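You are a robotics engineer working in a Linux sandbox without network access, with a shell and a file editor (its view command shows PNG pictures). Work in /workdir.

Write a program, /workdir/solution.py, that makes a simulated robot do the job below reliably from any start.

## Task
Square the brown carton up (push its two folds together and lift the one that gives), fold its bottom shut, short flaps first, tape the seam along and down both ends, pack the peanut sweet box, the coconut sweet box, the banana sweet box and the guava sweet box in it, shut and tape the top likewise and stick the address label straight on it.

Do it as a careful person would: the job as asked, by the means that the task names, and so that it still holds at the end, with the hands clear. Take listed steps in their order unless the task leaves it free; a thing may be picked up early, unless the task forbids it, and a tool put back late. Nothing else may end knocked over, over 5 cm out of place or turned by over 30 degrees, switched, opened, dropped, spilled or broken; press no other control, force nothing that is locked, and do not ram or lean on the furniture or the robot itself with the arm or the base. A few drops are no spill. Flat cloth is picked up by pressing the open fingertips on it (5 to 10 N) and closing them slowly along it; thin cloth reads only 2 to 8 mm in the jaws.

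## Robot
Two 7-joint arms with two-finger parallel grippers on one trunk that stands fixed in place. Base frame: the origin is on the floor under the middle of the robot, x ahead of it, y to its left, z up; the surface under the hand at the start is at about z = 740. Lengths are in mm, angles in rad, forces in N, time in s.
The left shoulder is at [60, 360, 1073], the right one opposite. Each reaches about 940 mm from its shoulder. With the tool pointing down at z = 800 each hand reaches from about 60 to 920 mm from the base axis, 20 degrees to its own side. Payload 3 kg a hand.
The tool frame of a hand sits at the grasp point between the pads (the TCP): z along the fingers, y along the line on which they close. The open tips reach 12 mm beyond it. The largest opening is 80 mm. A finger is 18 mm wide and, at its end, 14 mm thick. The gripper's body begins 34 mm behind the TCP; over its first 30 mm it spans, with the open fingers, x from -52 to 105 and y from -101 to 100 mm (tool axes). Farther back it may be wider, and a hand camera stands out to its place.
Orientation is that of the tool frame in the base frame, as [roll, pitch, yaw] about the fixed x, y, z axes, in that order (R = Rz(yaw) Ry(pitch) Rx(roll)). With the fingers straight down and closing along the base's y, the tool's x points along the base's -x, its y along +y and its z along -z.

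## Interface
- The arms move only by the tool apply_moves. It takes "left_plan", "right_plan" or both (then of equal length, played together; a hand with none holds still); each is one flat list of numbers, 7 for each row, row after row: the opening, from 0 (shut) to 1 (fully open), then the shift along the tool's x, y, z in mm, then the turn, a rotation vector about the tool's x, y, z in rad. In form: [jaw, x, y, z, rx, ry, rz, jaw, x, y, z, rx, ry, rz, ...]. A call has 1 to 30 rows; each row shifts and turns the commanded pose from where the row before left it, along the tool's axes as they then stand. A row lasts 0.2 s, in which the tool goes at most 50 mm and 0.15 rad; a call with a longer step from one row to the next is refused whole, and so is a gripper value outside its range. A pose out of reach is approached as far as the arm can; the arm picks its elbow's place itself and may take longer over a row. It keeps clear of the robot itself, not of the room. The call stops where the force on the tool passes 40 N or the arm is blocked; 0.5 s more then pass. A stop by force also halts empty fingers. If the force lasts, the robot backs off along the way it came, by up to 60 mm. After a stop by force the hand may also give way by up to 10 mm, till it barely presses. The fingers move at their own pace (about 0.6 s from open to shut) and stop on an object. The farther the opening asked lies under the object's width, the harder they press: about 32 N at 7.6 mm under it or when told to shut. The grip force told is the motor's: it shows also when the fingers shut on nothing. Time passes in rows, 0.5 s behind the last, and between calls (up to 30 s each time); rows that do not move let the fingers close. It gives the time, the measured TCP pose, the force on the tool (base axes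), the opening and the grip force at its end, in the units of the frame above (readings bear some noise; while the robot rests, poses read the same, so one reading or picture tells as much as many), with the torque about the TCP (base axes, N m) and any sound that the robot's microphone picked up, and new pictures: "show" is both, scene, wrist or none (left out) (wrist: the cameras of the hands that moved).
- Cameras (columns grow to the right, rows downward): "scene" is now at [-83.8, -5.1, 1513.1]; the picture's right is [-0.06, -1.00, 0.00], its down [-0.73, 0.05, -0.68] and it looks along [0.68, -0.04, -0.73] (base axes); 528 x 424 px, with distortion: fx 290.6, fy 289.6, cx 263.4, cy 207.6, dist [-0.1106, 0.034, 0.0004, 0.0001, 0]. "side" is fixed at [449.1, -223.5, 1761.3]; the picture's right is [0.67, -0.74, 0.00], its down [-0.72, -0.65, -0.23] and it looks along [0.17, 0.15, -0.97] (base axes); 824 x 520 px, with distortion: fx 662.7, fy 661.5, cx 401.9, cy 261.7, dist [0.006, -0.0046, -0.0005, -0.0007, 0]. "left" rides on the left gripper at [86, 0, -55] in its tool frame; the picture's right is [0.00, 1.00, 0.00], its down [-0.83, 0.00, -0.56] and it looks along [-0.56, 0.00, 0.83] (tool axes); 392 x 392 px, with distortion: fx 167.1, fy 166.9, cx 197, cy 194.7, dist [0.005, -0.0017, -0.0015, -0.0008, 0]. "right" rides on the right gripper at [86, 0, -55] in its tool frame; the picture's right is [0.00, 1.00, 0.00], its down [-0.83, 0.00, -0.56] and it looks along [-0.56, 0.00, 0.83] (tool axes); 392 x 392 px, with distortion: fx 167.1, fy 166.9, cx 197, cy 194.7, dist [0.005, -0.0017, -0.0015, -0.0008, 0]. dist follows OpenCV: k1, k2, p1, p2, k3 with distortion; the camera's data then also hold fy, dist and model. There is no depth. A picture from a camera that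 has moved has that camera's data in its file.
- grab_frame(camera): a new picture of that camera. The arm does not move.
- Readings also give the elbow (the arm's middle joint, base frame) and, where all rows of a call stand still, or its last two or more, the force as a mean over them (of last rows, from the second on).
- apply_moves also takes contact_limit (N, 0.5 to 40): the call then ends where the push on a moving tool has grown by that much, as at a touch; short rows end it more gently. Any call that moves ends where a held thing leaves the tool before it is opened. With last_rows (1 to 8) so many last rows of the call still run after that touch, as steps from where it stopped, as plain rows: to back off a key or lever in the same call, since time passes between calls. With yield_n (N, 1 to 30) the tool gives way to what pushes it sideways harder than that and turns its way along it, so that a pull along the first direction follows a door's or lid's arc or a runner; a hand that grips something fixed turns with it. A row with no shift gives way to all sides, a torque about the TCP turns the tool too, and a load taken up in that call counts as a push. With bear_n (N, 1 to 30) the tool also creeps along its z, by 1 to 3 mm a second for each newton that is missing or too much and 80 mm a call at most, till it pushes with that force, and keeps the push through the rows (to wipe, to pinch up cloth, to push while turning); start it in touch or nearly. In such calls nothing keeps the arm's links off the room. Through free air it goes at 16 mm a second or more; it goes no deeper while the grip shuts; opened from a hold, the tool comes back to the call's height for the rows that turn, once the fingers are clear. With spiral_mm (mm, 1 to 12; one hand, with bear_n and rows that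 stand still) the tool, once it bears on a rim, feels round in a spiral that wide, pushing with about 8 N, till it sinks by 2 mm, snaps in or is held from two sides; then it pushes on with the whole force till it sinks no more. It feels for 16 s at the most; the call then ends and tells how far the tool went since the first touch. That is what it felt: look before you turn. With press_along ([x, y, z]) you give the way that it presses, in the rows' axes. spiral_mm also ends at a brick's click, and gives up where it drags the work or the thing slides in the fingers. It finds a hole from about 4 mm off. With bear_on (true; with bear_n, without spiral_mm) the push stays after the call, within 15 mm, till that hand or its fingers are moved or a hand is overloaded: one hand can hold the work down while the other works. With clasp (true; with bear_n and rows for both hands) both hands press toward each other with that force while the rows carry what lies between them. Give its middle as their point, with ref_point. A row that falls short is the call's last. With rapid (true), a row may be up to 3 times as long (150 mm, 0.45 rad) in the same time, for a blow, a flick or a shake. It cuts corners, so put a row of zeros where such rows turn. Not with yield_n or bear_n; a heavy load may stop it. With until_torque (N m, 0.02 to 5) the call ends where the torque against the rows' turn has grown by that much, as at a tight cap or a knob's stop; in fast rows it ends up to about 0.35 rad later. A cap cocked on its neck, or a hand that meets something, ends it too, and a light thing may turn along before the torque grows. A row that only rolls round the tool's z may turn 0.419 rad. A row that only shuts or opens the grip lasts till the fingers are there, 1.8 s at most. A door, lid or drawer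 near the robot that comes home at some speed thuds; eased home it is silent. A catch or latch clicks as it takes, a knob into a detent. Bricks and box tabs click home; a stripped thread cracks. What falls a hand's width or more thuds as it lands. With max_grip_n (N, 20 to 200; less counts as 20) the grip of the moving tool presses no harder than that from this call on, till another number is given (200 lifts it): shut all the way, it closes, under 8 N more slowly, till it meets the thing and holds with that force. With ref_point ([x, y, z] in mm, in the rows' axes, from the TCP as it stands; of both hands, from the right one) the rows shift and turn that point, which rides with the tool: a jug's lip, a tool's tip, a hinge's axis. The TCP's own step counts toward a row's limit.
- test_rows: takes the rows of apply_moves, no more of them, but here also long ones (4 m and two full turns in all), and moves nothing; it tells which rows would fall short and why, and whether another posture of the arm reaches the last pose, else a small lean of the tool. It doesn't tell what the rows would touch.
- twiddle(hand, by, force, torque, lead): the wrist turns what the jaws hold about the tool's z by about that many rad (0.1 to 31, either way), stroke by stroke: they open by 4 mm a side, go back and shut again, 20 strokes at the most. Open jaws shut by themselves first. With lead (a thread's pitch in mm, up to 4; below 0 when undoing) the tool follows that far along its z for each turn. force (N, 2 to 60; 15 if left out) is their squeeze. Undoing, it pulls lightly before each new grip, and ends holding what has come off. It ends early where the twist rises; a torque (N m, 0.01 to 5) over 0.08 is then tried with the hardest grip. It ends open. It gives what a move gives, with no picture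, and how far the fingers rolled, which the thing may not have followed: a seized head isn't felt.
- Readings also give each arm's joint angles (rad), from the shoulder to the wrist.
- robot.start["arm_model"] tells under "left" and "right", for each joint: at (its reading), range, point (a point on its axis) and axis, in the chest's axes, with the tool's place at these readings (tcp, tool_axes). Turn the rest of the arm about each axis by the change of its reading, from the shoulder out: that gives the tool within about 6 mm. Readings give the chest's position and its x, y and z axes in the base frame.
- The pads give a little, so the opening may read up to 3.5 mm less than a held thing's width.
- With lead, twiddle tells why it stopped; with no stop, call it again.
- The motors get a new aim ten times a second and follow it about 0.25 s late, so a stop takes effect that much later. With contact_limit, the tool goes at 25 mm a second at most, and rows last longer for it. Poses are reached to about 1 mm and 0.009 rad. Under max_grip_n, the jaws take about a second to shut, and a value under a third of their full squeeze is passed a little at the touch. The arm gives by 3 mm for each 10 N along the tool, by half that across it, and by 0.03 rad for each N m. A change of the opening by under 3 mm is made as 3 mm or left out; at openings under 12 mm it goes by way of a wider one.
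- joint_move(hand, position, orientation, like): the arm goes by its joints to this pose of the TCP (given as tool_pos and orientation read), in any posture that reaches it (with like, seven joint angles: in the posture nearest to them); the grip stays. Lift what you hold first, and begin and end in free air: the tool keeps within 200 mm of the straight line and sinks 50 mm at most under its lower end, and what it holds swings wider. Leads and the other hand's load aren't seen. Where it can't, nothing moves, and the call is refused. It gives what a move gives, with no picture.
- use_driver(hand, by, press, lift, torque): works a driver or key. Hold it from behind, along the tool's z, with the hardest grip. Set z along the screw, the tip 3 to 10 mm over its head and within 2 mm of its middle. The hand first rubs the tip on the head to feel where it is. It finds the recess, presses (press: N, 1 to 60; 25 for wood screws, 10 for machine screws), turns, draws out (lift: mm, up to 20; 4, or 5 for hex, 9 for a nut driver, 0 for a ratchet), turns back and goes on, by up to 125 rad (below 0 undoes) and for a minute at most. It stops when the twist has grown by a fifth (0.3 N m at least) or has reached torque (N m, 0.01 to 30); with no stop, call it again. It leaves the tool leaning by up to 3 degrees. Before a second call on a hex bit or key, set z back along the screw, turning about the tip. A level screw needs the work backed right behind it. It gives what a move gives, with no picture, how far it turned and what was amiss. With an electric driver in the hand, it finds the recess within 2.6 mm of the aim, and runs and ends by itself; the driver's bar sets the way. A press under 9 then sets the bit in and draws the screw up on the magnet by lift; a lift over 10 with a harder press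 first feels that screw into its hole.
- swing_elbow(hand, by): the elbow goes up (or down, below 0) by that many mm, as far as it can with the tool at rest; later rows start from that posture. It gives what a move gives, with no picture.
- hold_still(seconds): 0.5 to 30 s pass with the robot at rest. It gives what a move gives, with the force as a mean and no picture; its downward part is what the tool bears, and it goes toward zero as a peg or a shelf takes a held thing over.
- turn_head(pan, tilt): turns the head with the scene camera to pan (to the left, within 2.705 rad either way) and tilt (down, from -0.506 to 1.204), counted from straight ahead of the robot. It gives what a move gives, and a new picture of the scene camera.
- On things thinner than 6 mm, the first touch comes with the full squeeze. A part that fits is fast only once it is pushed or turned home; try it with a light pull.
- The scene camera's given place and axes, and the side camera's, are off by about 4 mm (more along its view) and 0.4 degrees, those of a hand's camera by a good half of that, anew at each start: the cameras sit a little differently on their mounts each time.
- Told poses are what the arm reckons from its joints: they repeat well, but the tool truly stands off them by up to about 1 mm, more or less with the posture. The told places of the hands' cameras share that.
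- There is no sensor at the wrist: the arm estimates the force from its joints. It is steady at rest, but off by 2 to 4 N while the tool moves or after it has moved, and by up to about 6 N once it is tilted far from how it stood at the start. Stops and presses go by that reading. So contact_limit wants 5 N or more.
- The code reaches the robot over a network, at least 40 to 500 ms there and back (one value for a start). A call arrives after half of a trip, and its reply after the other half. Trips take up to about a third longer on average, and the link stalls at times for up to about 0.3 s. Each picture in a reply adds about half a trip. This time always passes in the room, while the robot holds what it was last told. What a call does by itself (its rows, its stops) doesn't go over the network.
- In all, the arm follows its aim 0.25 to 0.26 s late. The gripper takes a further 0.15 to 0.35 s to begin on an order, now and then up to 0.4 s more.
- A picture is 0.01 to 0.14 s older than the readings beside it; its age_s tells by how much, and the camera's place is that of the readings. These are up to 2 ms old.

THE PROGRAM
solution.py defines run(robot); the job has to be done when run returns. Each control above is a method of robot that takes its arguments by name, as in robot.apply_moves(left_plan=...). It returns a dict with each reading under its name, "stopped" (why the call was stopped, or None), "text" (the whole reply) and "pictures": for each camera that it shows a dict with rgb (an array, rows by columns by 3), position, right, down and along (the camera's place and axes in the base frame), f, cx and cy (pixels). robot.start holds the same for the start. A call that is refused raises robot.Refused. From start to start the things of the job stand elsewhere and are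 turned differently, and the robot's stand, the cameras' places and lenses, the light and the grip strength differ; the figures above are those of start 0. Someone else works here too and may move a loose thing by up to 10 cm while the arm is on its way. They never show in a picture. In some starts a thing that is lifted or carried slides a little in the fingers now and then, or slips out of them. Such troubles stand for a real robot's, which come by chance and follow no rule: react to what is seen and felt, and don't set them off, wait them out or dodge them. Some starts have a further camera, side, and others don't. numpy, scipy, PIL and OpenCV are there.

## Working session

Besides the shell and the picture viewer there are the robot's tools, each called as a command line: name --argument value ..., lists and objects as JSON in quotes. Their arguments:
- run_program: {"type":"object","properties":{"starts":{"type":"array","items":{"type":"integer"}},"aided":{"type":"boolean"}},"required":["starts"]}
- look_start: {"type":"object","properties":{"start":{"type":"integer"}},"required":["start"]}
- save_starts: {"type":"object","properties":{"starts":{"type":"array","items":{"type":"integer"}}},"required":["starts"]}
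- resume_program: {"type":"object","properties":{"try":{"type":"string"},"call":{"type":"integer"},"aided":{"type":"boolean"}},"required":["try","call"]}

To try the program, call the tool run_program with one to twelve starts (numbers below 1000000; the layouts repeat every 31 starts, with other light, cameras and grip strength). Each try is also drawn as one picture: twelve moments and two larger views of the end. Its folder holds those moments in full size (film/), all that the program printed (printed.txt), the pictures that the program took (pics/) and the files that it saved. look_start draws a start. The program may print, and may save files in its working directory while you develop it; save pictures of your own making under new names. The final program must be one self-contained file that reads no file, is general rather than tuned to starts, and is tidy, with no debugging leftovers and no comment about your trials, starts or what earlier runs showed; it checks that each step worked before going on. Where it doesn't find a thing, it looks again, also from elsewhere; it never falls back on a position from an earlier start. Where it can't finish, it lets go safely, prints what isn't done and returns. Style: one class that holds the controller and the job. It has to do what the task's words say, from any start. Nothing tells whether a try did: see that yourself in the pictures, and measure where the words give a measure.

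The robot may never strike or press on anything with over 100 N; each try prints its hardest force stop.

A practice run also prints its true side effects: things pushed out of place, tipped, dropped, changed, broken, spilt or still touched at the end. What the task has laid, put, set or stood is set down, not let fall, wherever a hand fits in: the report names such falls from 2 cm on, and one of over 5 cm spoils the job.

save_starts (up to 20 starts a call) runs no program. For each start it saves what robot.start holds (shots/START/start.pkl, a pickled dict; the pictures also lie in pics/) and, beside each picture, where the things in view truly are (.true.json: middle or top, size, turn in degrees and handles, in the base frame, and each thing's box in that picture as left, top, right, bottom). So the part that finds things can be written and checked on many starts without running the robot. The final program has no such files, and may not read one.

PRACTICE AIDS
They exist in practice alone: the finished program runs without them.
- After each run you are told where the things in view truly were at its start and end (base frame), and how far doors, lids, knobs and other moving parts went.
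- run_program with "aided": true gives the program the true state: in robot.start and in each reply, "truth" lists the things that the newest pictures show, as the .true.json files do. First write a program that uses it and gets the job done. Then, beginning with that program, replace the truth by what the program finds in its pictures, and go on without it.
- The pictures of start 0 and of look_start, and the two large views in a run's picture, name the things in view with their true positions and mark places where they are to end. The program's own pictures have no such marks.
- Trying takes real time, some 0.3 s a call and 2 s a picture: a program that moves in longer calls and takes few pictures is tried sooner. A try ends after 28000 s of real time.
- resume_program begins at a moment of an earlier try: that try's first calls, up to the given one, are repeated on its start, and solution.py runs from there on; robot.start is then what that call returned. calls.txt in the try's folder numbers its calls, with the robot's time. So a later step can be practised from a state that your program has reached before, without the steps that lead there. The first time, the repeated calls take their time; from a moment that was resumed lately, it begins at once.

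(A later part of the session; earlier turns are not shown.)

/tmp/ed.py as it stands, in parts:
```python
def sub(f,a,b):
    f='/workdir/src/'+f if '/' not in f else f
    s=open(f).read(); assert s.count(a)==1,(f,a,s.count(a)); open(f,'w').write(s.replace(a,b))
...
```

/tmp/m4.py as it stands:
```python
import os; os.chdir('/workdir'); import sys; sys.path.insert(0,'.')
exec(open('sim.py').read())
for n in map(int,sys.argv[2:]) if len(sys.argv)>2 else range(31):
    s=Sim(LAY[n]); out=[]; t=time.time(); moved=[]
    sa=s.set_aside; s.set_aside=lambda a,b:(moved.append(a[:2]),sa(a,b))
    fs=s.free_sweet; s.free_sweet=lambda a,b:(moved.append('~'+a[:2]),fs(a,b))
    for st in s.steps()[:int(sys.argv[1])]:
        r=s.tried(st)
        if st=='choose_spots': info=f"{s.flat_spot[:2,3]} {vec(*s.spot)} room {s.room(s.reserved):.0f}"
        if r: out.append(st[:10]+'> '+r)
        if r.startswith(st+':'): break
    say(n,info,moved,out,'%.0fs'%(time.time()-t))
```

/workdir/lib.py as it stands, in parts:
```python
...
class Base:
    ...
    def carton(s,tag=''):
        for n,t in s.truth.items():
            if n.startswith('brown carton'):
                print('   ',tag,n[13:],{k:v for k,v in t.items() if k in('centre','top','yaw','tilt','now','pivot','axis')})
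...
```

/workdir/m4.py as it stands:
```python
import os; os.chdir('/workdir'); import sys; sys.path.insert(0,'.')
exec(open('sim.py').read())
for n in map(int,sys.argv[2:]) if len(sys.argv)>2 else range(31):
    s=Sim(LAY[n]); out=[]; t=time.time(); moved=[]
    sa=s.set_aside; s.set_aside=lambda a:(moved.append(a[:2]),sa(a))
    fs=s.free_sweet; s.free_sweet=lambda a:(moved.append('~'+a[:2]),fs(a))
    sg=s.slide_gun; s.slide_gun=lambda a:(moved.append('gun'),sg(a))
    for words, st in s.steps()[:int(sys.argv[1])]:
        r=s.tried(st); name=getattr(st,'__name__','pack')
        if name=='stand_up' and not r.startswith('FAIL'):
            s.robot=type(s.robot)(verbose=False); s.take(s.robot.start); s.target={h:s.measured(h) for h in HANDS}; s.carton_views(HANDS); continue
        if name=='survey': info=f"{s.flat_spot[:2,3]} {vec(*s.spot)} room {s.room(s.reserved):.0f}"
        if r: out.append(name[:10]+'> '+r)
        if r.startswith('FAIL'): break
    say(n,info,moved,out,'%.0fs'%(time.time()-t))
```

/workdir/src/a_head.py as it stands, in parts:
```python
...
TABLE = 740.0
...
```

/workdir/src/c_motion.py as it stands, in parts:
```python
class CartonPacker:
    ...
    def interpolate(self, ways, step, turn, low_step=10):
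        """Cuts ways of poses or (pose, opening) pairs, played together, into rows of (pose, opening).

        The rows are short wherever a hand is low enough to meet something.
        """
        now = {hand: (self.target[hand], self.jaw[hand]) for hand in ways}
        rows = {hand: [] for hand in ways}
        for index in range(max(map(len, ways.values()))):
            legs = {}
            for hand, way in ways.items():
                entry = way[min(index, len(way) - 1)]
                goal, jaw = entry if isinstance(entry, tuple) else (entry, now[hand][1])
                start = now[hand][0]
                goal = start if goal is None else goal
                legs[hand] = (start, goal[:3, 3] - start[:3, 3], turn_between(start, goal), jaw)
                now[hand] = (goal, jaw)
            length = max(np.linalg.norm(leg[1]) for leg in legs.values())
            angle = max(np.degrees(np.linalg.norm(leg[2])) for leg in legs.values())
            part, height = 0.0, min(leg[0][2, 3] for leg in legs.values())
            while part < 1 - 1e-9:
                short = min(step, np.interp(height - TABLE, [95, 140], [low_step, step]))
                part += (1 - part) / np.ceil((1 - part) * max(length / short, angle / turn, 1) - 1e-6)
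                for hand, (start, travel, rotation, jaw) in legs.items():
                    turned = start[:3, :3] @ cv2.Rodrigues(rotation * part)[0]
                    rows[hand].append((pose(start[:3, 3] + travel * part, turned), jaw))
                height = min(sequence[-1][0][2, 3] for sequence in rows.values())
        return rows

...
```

```bash
cd /workdir; cat src/g_pack.py src/h_label.py src/y_run.py src/z_tail.py; cat dev.py
```

```text
    # ---------------------------------------------------------------- the sweet boxes

    def grasp(self, name, box, pitches, things=None):
        """The best way to take a box by its long sides with the hand at one of these pitches."""
        length, width, height = SWEETS[name]
        found = []
        for yaw, pitch, play in product(wrist_yaw('left', heading(box[:3, 0]) + vec(0, 180)), pitches, (22, 14)):
            along, jaw = np.sign(pitch) * (10 - length / 2) if abs(pitch) > 20 else -7, (width + play) / 80
            frame = pose(box[:3, 3] + spin(UP, yaw) @ vec(along, 0, height / 2 + 1), tool(yaw, pitch))
            room = min(self.clearance(shift(frame, rise * UP), jaw, [name], things)[0] for rise in (0, 20, 45, 70, 100, 140))
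            room = min(room, slack('left', frame) + 3, 190 + yaw, 95 - yaw)
            merit = min(room, 12) + play / 10 - abs(yaw + 60) / 100 - abs(pitch) / 10
            found.append((merit, SimpleNamespace(room=room, frame=frame, jaw=jaw, pitch=pitch)))
        return max(found, key=first)[1]

    def later_room(self, name, box):
        """The clearance with which a box at this place can be taken once the open carton stands at its spot."""
        gone = ('flat', *list(SWEETS)[:list(SWEETS).index(name)])
        things = {other: thing for other, thing in self.things.items() if other not in gone}
        return self.grasp(name, box, [PACKING_PITCH[name]], {**parts_of('carton', level(*self.spot, 0)), **things}).room

    def free_sweet(self, name):
        top = place(self.places[name], SWEETS[name][2] / 2 * UP)
        self.pull_clear('left', name, top, lambda box: self.grasp(name, box, ASIDE_PITCHES).room)

    def take_sweet(self, name, pitches, make_room):
        """Picks a box up with the left hand and gives the hand's pitch."""
        for _ in range(4):
            grasp = self.grasp(name, self.find(name), pitches)
            if grasp.room >= 5:
                break
            make_room(name)
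        else:
            raise Trouble(f'the {name} sweet box cannot be picked up')
        self.move(left=self.way_to('left', shift(grasp.frame, 70 * UP), grasp.jaw), spare=[name])
        self.confirm(name, 'left')
        self.move(left=grasp.frame, step=8, spare=[name], contact_limit=TOUCH)
        self.confirm(name, 'left')
        if abs(self.grip('left', 0, max_grip_n=20, spare=[name]) + 1 - SWEETS[name][1]) > 4:
            raise Trouble(f'the {name} sweet box is not between the fingers')
        self.forget(name)
        self.put_down['left'] = partial(self.set_down, name, self.places[name], grasp)
        self.nudge('left', 110 * UP)
        return grasp.pitch

    def set_down(self, name, box, grasp):
        """Sets the held box on the table."""
        self.move(left=self.way_to('left', shift(grasp.frame, 60 * UP), height=1000 if 'carton' in self.things else 880), spare=PARTS['carton'])
        self.move(left=grasp.frame, step=8)
        self.put_down.pop('left', None)
        self.grip('left', grasp.jaw)
        self.nudge('left', 80 * UP)
        self.note_place(name, box)

    def free_place(self, name, pitch):
        """The nearest place that the carton does not need and from which a box can easily be taken again."""
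        now = self.places[name]
        places = [level(x, y, yaw, now[2, 3]) for x in np.arange(self.edge + 60, 850, 25)
                  for y in np.arange(-150, self.left_edge - 65, 25) for yaw in (0, -45, -90, -135)]
        places = [frame for frame in places if box_distance(self.needed, frame, SWEETS[name]) > 25]
        places.sort(key=lambda frame: np.linalg.norm(frame[:3, 3] - now[:3, 3]))
        for gap in (36, 24, 14):
            for frame in places:
                if self.room_for(name, frame) > gap and min(self.grasp(name, frame, [pitch]).room, self.later_room(name, frame)) > gap / 2:
                    return frame
        raise Trouble(f'there is no free place for the {name} sweet box')

    def set_aside(self, name):
        pitch = self.take_sweet(name, ASIDE_PITCHES, self.free_sweet)
        goal = self.free_place(name, pitch)
        self.set_down(name, goal, self.grasp(name, goal, [pitch]))

    def clear_boxes(self, names):
        """Sets the boxes aside that are in the carton's way or would be hard to take later, the one that is easiest to take first."""
        self.park('right')
        while names:
            name = max(names, key=lambda name: self.grasp(name, self.places[name], ASIDE_PITCHES).room)
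            names.remove(name)
            self.set_aside(name)
        self.park('left')

    def put_sweet(self, name, end, base):
        """Lowers the held box into the far (end 1) or near (end -1) half of the carton, onto the height base."""
        width, height = SWEETS[name][1:]
        tilted = PACKING_PITCH[name] < 0
        orientation = tool(heading(end * self.along), 6 if tilted else 0)

        def at(out, z):
            return pose(vec(*(self.centre + end * out * self.along)[:2], z), orientation)

        out, low = (55, TABLE + 61) if tilted else (45, base + height - 4)
        self.move(left=self.way_to('left', at(40, 990)))
        self.move(left=[at(40, 930), at(40, 862), at(out, 838)], step=12, spare=PARTS['carton'])
        self.move(left=at(out, low), step=5, spare=PARTS['carton'])
        self.put_down.pop('left')
        self.grip('left', (width + 12) / 80, spare=PARTS['carton'])
        self.move(left=[at(out, 838), at(40, 862)], step=15, spare=PARTS['carton'])
        self.move(left=at(40, 1020), spare=PARTS['carton'])

    def lies_inside(self, name, end, base):
        """Tells, looking in from above, whether a box lies in its half of the carton."""
        view = self.look_at('left', vec(*(self.centre + end * 45 * self.along)[:2], base), 300)
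        shape = box_shape((*SWEETS[name][:2], 0), base + SWEETS[name][2])
        starts = [(*(self.centre + end * out * self.along)[:2], heading(self.along)) for out in (25, 45, 60)]
        found, _ = fit([view], [name, BANDS[name]], shape, starts, (6, 6, 6))
        share = agreement([view], [colour(view, name) * view.seen], shape(*found))
        return share > 0.2 and box_distance(vec(*found[:2], TABLE + 50), *self.things['carton']) < -10

    def pack(self, name):
        """Adds a box to one of two piles. The lower ones are held tilted, so that they reach down to the floor."""
        index = list(SWEETS).index(name)
        end, base = (-1) ** index, TABLE + 2 * BOARD + (list(SWEETS.values())[index - 2][2] if index > 1 else 0)
        self.things.update(self.carton_parts())
        self.needed = footprint(self.things['carton'][0], 260, 300)
        if name in self.things or not self.lies_inside(name, end, base):
            self.take_sweet(name, [PACKING_PITCH[name]], self.set_aside)
            self.find_carton('right')
            self.things.update(self.carton_parts())
            self.put_sweet(name, end, base)
            if not self.lies_inside(name, end, base):
                raise Trouble(f'the {name} sweet box is not seen in the carton')
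        self.forget('carton')
        if self.loose == [name]:
            self.park('left')
            self.find_carton()
        self.loose.remove(name)

    # ---------------------------------------------------------------- the label

    def slide_carton(self, goal):
        """Slides the shut carton with the right hand."""
        self.park('left')
        self.drag_carton('carton', [level(*at, heading(self.along), self.centre[2]) for at in np.linspace(self.centre[:2], goal, 6)], LID)
        self.centre = vec(*goal, self.centre[2])
        self.find_carton('right')

    @staticmethod
    def label_hold(tips, ahead, pitch, swing):
        """The pose of a hand that holds the label's end at tips, pitched down toward ahead and swung in the plane of its pads."""
        orientation = aim(cos(pitch) * ahead - sin(pitch) * UP, np.cross(UP, ahead)) @ spin(Y, swing)
        return pose(tips - 12 * orientation[:, 2], orientation)

    def label_way(self):
        """The poses before, at and after the pinch of the label, and the hand's swing; the carton is slid out of their way."""
        def free(x, y, margin):
            frame = level(x, y, heading(self.along), self.centre[2])
            return min(box_distance(swept, frame, SHUT), self.room(place(frame, lattice(*corners(SHUT)[[0, -1]]))), x - self.edge - 45) > margin

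        for _ in range(4):
            label = self.find('label')
            hold = partial(self.label_hold, place(label, (17 - LABEL[0] / 2, 0, 11)), label[:3, 0], 35)
            swing = max((0, -10, -20, -30), key=lambda swing: min(slack('left', hold(swing)), 20))
            way = [shift(hold(swing), by) for by in (-30 * label[:3, 0], 0, -90 * hold(0)[:3, 2])]
            swept = sweep(way, self.hand_points)
            if free(*self.centre[:2], 6):
                return way, swing
            goals = (self.centre[:2] + distance * vec(cos(angle), sin(angle)) for distance in range(10, 220, 10) for angle in range(270, 89, -30))
            self.slide_carton(next((goal for goal in goals if free(*goal, 16)), self.centre[:2] - (0, 60)))
            self.park('right')
        raise Trouble('there is no room to take the label')

    def take_label(self):
        """Pinches the end of the label that stands over the feeder's edge and draws it off; gives the hand's swing."""
        (before, pinch, after), swing = self.label_way()
        del self.things['label']
        self.move(left=self.way_to('left', shift(before, 10 * UP), 0.6, 950))
        self.confirm('label', 'left', play=15)
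        self.move(left=[before, pinch], step=5, spare=['feeder'], contact_limit=TOUCH)
        self.confirm('label', 'left', play=20)
        if not 0.05 < self.grip('left', 0, max_grip_n=200) < 1.5:
            raise Trouble('the label is not between the fingers')
        self.move(left=after, step=5, spare=['feeder'])
        self.nudge('left', 130 * UP)
        return swing

    def lay_label(self):
        """Lays the label beside the seam, free end first."""
        swing = self.take_label()
        if np.linalg.norm(self.centre[:2] - self.spot) > 45:
            self.slide_carton(self.spot)
        else:
            self.find_carton('right')

        def at(angle, back=0):
            tips = self.centre + 38 * np.cross(UP, self.along) + (44 - back - 87 * cos(angle)) * self.along + (LID + 87 * sin(angle)) * UP
            return self.label_hold(tips, self.along, 38, swing)

        self.move(left=[shift(at(45), 80 * UP), shift(at(45), 15 * UP)])
        self.move(left=[at(angle) for angle in (45, 35, 25, 15, 11)], step=4)
        self.grip('left', 0.12)
        self.move(left=shift(at(11, 30), 8 * UP), step=3)
        self.nudge('left', 100 * UP)
        self.find_stuck_label()

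    def find_stuck_label(self):
        """The frame of the label on the carton."""
        top = self.centre + LID * UP
        starts = [(*top[:2] + (x, y), heading(self.along)) for x in (-30, 0, 30) for y in (0, 38)]
        (x, y, yaw), match = fit([self.look_at('left', top, 260)], ['white'], box_shape((*LABEL, 0), top[2]), starts, (6, 6, 4))
        if match < 0.3:
            raise Trouble('the label is not seen on the carton')
        return level(x, y, yaw, top[2])

    def press_label(self):
        """Dabs the label on from end to end."""
        self.find_carton()
        self.park('right')
        label = self.find_stuck_label()
        dabs = [touching(tool(heading(label[:3, 0]), 5), place(label, (along, 0, 0)), UP, 24) for along in (40, 20, 0, -20, -40)]
        self.move(left=[(shift(dabs[0], 70 * UP), 0.3), shift(dabs[0], 12 * UP)])
        for dab in dabs:
            self.move(left=[shift(dab, 8 * UP), shift(dab, -5 * UP), None, None, shift(dab, 8 * UP)], step=4)
        skew = wrap(heading(self.find_stuck_label()[:3, 0]) - heading(self.along), 180)
        self.park('left')
        if abs(skew) > 8:
            print(f'The label sits askew by {abs(skew):.0f} degrees.')

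    # ---------------------------------------------------------------- the job

    def steps(self):
        def shut(side, play):
            return [(f'fold the short {side} flaps', self.fold_short_flaps), (f'fold the long {side} flaps', self.fold_long_flaps),
                    (f'tape the {side}', self.tape), (PUT_BACK, partial(self.return_gun, play))]

        return [('find the things', self.survey), ('square the carton up', self.square_up), ('stand it up', self.stand_up),
                ('spread the bottom flaps', self.spread_flaps), *shut('bottom', (120, 40)),
                ('turn the carton over', self.turn_over), ('spread the top flaps', self.spread_flaps),
                *[(f'pack the {name} sweet box', partial(self.pack, name)) for name in SWEETS], *shut('top', (20, 10)),
                ('lay the label on', self.lay_label), ('press the label on', self.press_label)]

    def persist(self, step):
        """Tries a step until it works, backing off and looking again after each trouble; gives the last trouble if it never does."""
        trouble = None
        for _ in range(TRIES):
            try:
                if trouble and self.flaps:
                    self.find_carton()
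                step()
                return None
            except (Trouble, self.robot.Refused) as error:
                trouble = error
                self.retreat()
        return trouble

    def run(self):
        """Works through the steps. Only a gun that cannot be put back does not hold up the rest."""
        steps, undone = self.steps(), []
        for index, (words, step) in enumerate(steps):
            undone = [entry for entry in undone if not entry.startswith(words)]
            trouble = self.persist(step)
            if trouble:
                undone.append(f'{words} ({trouble})')
            if trouble and words != PUT_BACK:
                undone += [later for later, _ in steps[index + 1:]]
                break
        print('Not done: ' + ', '.join(undone) if undone else 'The carton is packed, taped and labelled.')


def run(robot):
    CartonPacker(robot).run()

import pickle, os, base64, sys, builtins
np.set_printoptions(suppress=True, precision=1, linewidth=220)
CK = None
LAST = {}
NOW = SimpleNamespace(s=None, step='', brief=[], fit=None)
def log(*a, **k):
    with open('out.txt', 'a') as f: builtins.print(*a, **k, file=f)
def print(*a): log(*a); builtins.print(*a)
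def where(skip=('move', 'nudge', 'grip', 'both', 'roll', '_move', '__init__', '_fit', '<listcomp>', 'fold')):
    f = sys._getframe(1); out = []
    while f and len(out) < 2:
        if f.f_code.co_name not in skip: out.append(f'{f.f_code.co_name}:{f.f_lineno}')
        f = f.f_back
    return '<'.join(out)
class Trouble(Exception):
    def __init__(e, text):
        super().__init__(text); s = NOW.s
        short = text.replace('; the commanded pose is now the measured one', '').replace('(the readings are from after the stop)', '').replace('\n', ' ')
        log('TROUBLE', s.robot.n, where(), short)
        for h in HANDS: log('   ', h, s.measured(h)[:3, 3], s.reading[h + '_joint angles'])
        NOW.brief.append(f'[{NOW.step} #{s.robot.n} {where().split("<")[0]} {short[:75]}]')
        s.checkpoint(f'trouble{len(NOW.brief)}')
class Count:
    def __init__(s, r, n): s._r, s.n, s.start, s.Refused = r, n, r.start, r.Refused
    def __getattr__(s, k):
        f = getattr(s._r, k)
        def g(**kw):
            s.n += 1
            try: return f(**kw)
            except s.Refused as e:
                log('REFUSED', k, e); NOW.brief.append(f'[{NOW.step} refused {k} {str(e)[:60]}]'); raise
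        return g
_plain_fit = fit
def _fit(views, names, shape, starts, steps, margin=35):
    found, match = _plain_fit(views, names, shape, starts, steps, margin); NOW.fit = found, match
    w = where()
    if w.startswith('confirm'): log(f'  #{NOW.s.robot.n} {w} {names[0]} {found - starts[0]} {match:.2f}')
    elif not w.startswith(('calibrate', 'recognise')): log(f'  #{NOW.s.robot.n} {w} {names[0]} {found} {match:.2f}')
    return found, match
fit = _fit
class Dev(CartonPacker):
    truth = {}
    def carton_views(s, hands):
        s.truth = {}
        return super().carton_views(hands)
    def move(s, left=None, right=None, **k):
        n = len(s.all_heard)
        try: super().move(left, right, **k)
        finally:
            hs = [h for h, w in zip(HANDS, (left, right)) if w is not None]
            with open('moves.txt', 'a') as f:
                f.write(f"{s.robot.n} t={s.reading['t']:.0f} {where()} " + ' '.join(f"{h[0]}{np.int32(s.measured(h)[:3, 3])} F{s.force(h)} g{s.gap(h)}" for h in hs) + ' ' + ' '.join(s.all_heard[n:]) + '\n')
    all_heard = []
    def take(s, o):
        t = o.get('truth')
        if o.get('heard'): s.all_heard += [w.strip() for w in str(o['heard']).split(',')]
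        if t:
            s.truth = dict(s.truth)
            for k in (t['things'] if isinstance(t, dict) else t):
                s.truth[k['name']] = k; n = k['name']
                if 'centre' in k and (n.endswith('box') or n in ('red tape gun', 'label feeder', 'brown carton')):
                    c = np.array(k['centre']); old = LAST.setdefault(n, (c, 0)); LAST[n] = (c, o.get('t'))
                    if np.linalg.norm(c - old[0]) > 12 and c[2] < 800: log(f"  MOVED {n} {old[0]}@{old[1]} -> {c}@{o.get('t')} yaw {k['yaw']} tilt {k.get('tilt')}")
        with open('log.txt', 'a') as f:
            f.write(f"{s.robot.n} t={o.get('t')} " + ' | '.join(f"{h[0]} {o.get(h + '_tool_pos')} F{o.get(h + '_contact_force')} g{o.get(h + '_finger_gap')} q{o.get(h + '_joint angles')}" for h in HANDS) + f" {o.get('heard') or ''} {o.get('stopped') or ''}\n")
        return super().take(o)
    def true_carton(s):
        t = {n[13:]: v for n, v in s.truth.items() if n.startswith('brown carton')}
        w = [v['now'] if 'back' not in n else 180 - v['now'] for n, v in t.items() if n.endswith('wall')]
        th = np.mean(w) if w else 90; e = vec(cos(th), 0, sin(th)); n = vec(-sin(th), 0, cos(th))
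        mid = {'front': vec(0, 0, -1.75), 'back': 150 * e + vec(0, 0, 1.75), 'left': vec(-105, 0, 0) + 75 * e + 1.75 * n, 'right': vec(105, 0, 0) + 75 * e - 1.75 * n}
        A = []; B = []
        for k, v in t.items():
            p = k.split()
            if k == '': A.append(mid['front']); B.append(v['centre'])
            elif p[-1] == 'wall': A.append(mid[p[0]]); B.append(v['centre'])
            elif p[-1] == 'flap': A.append(mid[p[0]] + vec(0, (51 if p[0] in ('front', 'back') else 47) * (1 if p[1] == 'top' else -1), 0)); B.append(v['pivot'])
        if len(A) < 3: return None, th, ''
        A = np.array(A) - 75 * e; B = np.array(B, float)
        R = Rotation.align_vectors(B - B.mean(0), A - A.mean(0))[0].as_matrix(); c = B.mean(0) - R @ A.mean(0)
        sh = lambda n: ''.join(w[0] if w not in ('back', 'bottom') else {'back': 'k', 'bottom': 'B'}[w] for w in n.split()[:2])
        return pose(c, np.c_[R[:, 0], -R[:, 2], R[:, 1]]), th, ' '.join(f"{sh(n)}={v['now']:.0f}" for n, v in sorted(t.items()) if n.endswith('flap'))
    def fit_carton(s, *a):
        r = super().fit_carton(*a)
        K, th, fl = s.true_carton() if s.truth else (None, 0, '')
        if K is not None: log(f'      err {s.centre - K[:3, 3]} {wrap(r[1] - heading(K[:3, 0]), 180):.1f} th={th:.0f} {fl}')
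        return r
    def recognise(s, name, views, *a):
        ok = super().recognise(name, views, *a)
        t = s.truth.get({'gun': 'red tape gun', 'label': 'address label'}.get(name, name + ' sweet box')); f = s.places.get(name, np.eye(4))
        log(f'  #{s.robot.n} see', name, ok, '%.2f' % NOW.fit[1], f[:2, 3], '%.1f' % heading(f[:3, 0]), 'err %s %.1f' % (f[:2, 3] - t['centre'][:2], wrap(heading(f[:3, 0]) - t['yaw'], 90)) if t else '')
        return ok
    def choose_spots(s):
        super().choose_spots(); log('spots', s.flat_spot[:2, 3], vec(*s.spot), 'edge', s.edge, s.in_the_way(s.reserved))
    def gun_note(s, tag):
        s.truth = {}; s.picture('right'); t = s.truth.get('red tape gun')
        if not t: return
        G = np.linalg.inv(s.measured('right') @ np.linalg.inv(s.in_gun)); c, h = place(G, t['centre']), place(G, t['handles'][0])
        log(f'  #{s.robot.n} gun', tag, 'in_gun', s.in_gun[:3, 3], 'centre', c, 'handle', h, 'droop %.1f' % np.degrees(np.arctan2(h[2] - c[2], c[0] - h[0])), s.reading['right_grip_force'])
    def take_gun(s):
        super().take_gun()
        if AIDED: s.gun_note('up')
    def run_tape(s):
        n = len(s.all_heard); ok = super().run_tape(); log('  tape', ok, ''.join(w[0] for w in s.all_heard[n:]))
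        if AIDED: s.gun_note('after')
        return ok
    def lies_inside(s, *a):
        s.truth = {}; ok = super().lies_inside(*a)
        if s.truth: log('   ', [(n[:3], np.round(np.array(t['centre']) - s.centre * [1, 1, 0]).tolist(), t['yaw'], t.get('tilt')) for n, t in s.truth.items() if 'sweet' in n and np.linalg.norm(np.array(t['centre']) - s.centre) < 150])
        return ok
    def checkpoint(s, name):
        d = {k: v for k, v in s.__dict__.items() if k not in ('robot', 'reading', 'ck', 'truth', 'put_down', 'all_heard')}
        s.ck[name] = pickle.loads(pickle.dumps((s.robot.n, d)))
        pickle.dump(s.ck, open('ck.pkl', 'wb'))
    def named_steps(s):
        names = [getattr(f, '__name__', None) or (f.args[0] if f.func.__name__ == 'pack' else f.func.__name__) for _, f in s.steps()]
        return [(n + '2' * (n in names[:i]), f) for i, (n, (_, f)) in enumerate(zip(names, s.steps()))]
    def play(s, steps):
        for name, step in steps:
            NOW.step = name; s.checkpoint(name)
            log('STEP', name, 'call', s.robot.n, 't', round(s.reading['t']))
            if s.persist(step):
                if name.startswith('return_gun'): NOW.brief.append('GUN NOT BACK'); continue
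                return print(*NOW.brief[-7:], 'FAILED', name)
        s.checkpoint('end'); print(*NOW.brief[-7:], 'DONE')
def boot(robot):
    global AIDED
    n, d = pickle.loads(base64.b64decode(CK)) if CK else (0, {})
    s = Dev(Count(robot, n)); s.__dict__.update(d); s.ck = {}; NOW.s = s; AIDED = 'truth' in robot.start
    for h in HANDS:
        if offset(s.target[h], s.measured(h))[0] > 12: s.target[h] = s.measured(h)
    if d and 'back' not in d: s.back = min(d['things']['poster'][0][0, 3] - 72.5, s.edge + 520)
    return s
```

```bash
cd /workdir; ls /tmp/ed.py && cat /tmp/ed.py; cat > /tmp/e1.py <<'EOF'
exec(open('/tmp/ed.py').read())
sub('c_motion.py', """        The rows are short wherever a hand is low enough to meet something.
""", """        The rows are short among the things on the table, and sink slowly wherever a hand could come down on the carton.
""")
sub('c_motion.py', """            part, height = 0.0, min(leg[0][2, 3] for leg in legs.values())
""", """            sinking = max(-leg[1][2] for leg in legs.values())
            part, height = 0.0, min(leg[0][2, 3] for leg in legs.values())
""")
sub('c_motion.py', """                short = min(step, np.interp(height - TABLE, [95, 140], [low_step, step]))
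                part += (1 - part) / np.ceil((1 - part) * max(length / short, angle / turn, 1) - 1e-6)
""", """                short, drop = (min(step, np.interp(height - TABLE, [top, top + 45], [low_step, step])) for top in (95, 260))
                part += (1 - part) / np.ceil((1 - part) * max(length / short, sinking / (1.3 * drop), angle / turn, 1) - 1e-6)
""")
EOF
python3 /tmp/e1.py; cat simall.sh; time ./simall.sh 22 | tail -25; cat exp/full.py; cat exp/drop.py; cat rep.sh
```

```text
/tmp/ed.py
def sub(f,a,b):
    f='/workdir/src/'+f if '/' not in f else f
    s=open(f).read(); assert s.count(a)==1,(f,a,s.count(a)); open(f,'w').write(s.replace(a,b))
def between(f,a,b,new):
    f='/workdir/src/'+f if '/' not in f else f
    s=open(f).read(); assert s.count(a)==1,(f,a,s.count(a)); i=s.index(a); j=s.index(b,i+1) if b else len(s); open(f,'w').write(s[:i]+new+s[j:])
#!/bin/bash
(python3 m4.py $1 $(seq 0 2 30) > /tmp/a.txt 2>&1 &  python3 m4.py $1 $(seq 1 2 29) > /tmp/b.txt 2>&1; wait); grep -hv "^ *IK" /tmp/a.txt /tmp/b.txt | sort -n | sed -E "s/'//g; s/ ?[lr]:look_at:[0-9.]+//g; s/[a-z_]+>(, |\])//g" | cut -c1-220
6 [ 643. -220.] [ 643. -120.] room 28 [pe, co, ba, gu] [lay_label> l:grip:0.05 l:take_label:0.11] 12s
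7 [ 581. -280.] [ 565. -195.] room 23 [pe] [] 8s
8 [ 610. -300.] [ 615. -135.] room 55 [co, pe, ba, gu] [] 12s
9 [ 639. -200.] [ 639. -105.] room 20 [pe, ba, gun, gun] [] 11s
10 [ 583. -120.] [ 565. -195.] room 26 [pe] [] 8s
11 [ 612. -180.] [ 567. -195.] room 26 [gu] [] 7s
12 [ 612. -240.] [ 567. -195.] room 23 [ba] [lay_label> l:nudge:0.03 l:take_label:0.12] 9s
13 [ 602. -300.] [ 557. -210.] room 34 [pe, gu, ~gu, gun, gun] [] 15s
14 [ 635. -280.] [ 615. -150.] room 39 [pe, co, ba] [] 10s
15 [ 581. -340.] [ 546. -225.] room 56 [pe, ba, ~ba] [] 13s
16 [ 587. -320.] [ 567. -195.] room 26 [pe, ba] [] 9s
17 [ 658. -260.] [ 613. -150.] room 39 [ba, pe] [] 9s
18 [ 606. -300.] [ 596. -165.] room 50 [ba, co, pe, ~pe] [] 12s
19 [ 635. -280.] [ 600. -165.] room 23 [pe, ba, ~ba] [] 15s
20 [ 612. -300.] [ 567. -195.] room 24 [ba, pe, ~pe] [] 11s
21 [ 566. -280.] [ 535. -225.] room 20 [pe, ba] [] 9s
22 [ 581. -200.] [ 565. -195.] room 18 [pe, gu, ~gu] [] 12s
23 [ 656. -260.] [ 611. -150.] room 31 [pe] [] 7s
24 [ 440. -120.] [ 505. -180.] room 21 [pe, ba] [square_up> l:nudge:0.14 l:set_down:0.24] 10s
25 [ 585. -240.] [ 565. -195.] room 36 [pe] [square_up> l:take_sweet:0.12] 8s
26 [ 440. -300.] [ 505. -210.] room -1 [pe, ba] [] 10s
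27 [ 662. -260.] [ 602. -150.] room 51 [pe, ba, gu] [] 10s
28 [ 633. -120.] [ 613. -150.] room 22 [pe] [lay_label> l:take_label:0.06] 8s
29 [ 635. -200.] [ 635. -120.] room 56 [ba, pe] [] 9s
30 [ 508. -280.] [ 550. -210.] room 21 [pe, ba, ~ba] [square_up> l:set_down:0.18 l:take_sweet:0.08, lay_label> l:grip:0.20 l:lay_label:0.37 l:nudge:0.28 l:take_label:0.29, press_labe> l:park:1.62] 12s

def run(robot):
    s = boot(robot); todo = s.named_steps(); names = [n for n, _ in todo]
    if RESUME_TROUBLE():
        s.retreat()
        if s.flaps: s.find_carton()
    s.play(todo[names.index(FROM) if FROM else 0:names.index(UNTIL) + 1 if UNTIL else None])
def RESUME_TROUBLE(): return CKNAME.startswith('trouble')

def run(robot):
    s = boot(robot); across = np.cross(UP, s.along); end = 108.5
    def at(along, up, tilt, side=0):
        roller = s.centre + along * s.along + (LID + up) * UP + side * across
        return gun_frame(roller, -sin(tilt) * s.along - cos(tilt) * UP, sin(tilt) * UP - cos(tilt) * s.along) @ s.in_gun
    drops = {'a': lambda: [at(end + 35, -47, -8, -140)], 'b': lambda: [at(end + 35, -47, -8, -140), at(end + 35, -47, -8, -30)],
             'c': lambda: [at(0, 40, 0, -200), at(-60, 50, -18, -40)], 'd': lambda: [at(0, 40, 0, -200), at(-10, 35, -5, -120)],
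             'e': lambda: [at(0, -60, 0, -200)], 'f': lambda: [at(end + 35, -47, -8, -140), at(end + 35, -47, -8, -80)]}
    for k in DROPS:
        NOW.step = 'drop ' + k; NOW.brief.clear(); s.fetch_gun(); s.take_gun(); s.put_down.clear()
        s.move(right=drops[k](), step=25)
        s.move(right=[(None, 0.6)] * 2); s.wait(2); s.retreat(); s.checkpoint('drop' + k)
        log('RECOVER', k, s.robot.n); s.find_carton()
        r = s.persist(partial(s.return_gun, (20, 10)))
        print(k, str(r)[:50], *NOW.brief[-3:])
        if r: return
DROPS = "eadfbc"
#!/bin/bash
# rep.sh RUN : brief report of a batch
for d in /workdir/runs/$1_*; do echo "== ${d##*/} $(grep -h '^spots' $d/out.txt | cut -c1-60) $(grep -h '  tape' $d/out.txt | tr -d '\n') $(tail -1 $d/out.txt | grep -o -E 'DONE|FAILED.*')"; grep -h -E "TROUBLE|REFUSED" $d/out.txt | sed 's/stopped in row/row/; s/the force on the tool passed its limit/force/' | cut -c1-150 | head -${2:-4}; done
real	2m46.401s
user	5m13.973s
sys	0m0.179s
```

```bash
cd /workdir; ./simall.sh 3 | grep -cE "FAIL|Error"; ./mk exp/full.py; tail -5 solution.py
```

```text
0
    s.play(todo[names.index(FROM) if FROM else 0:names.index(UNTIL) + 1 if UNTIL else None])
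def RESUME_TROUBLE(): return CKNAME.startswith('trouble')

FROM, UNTIL = None, None
CKNAME = ''
```

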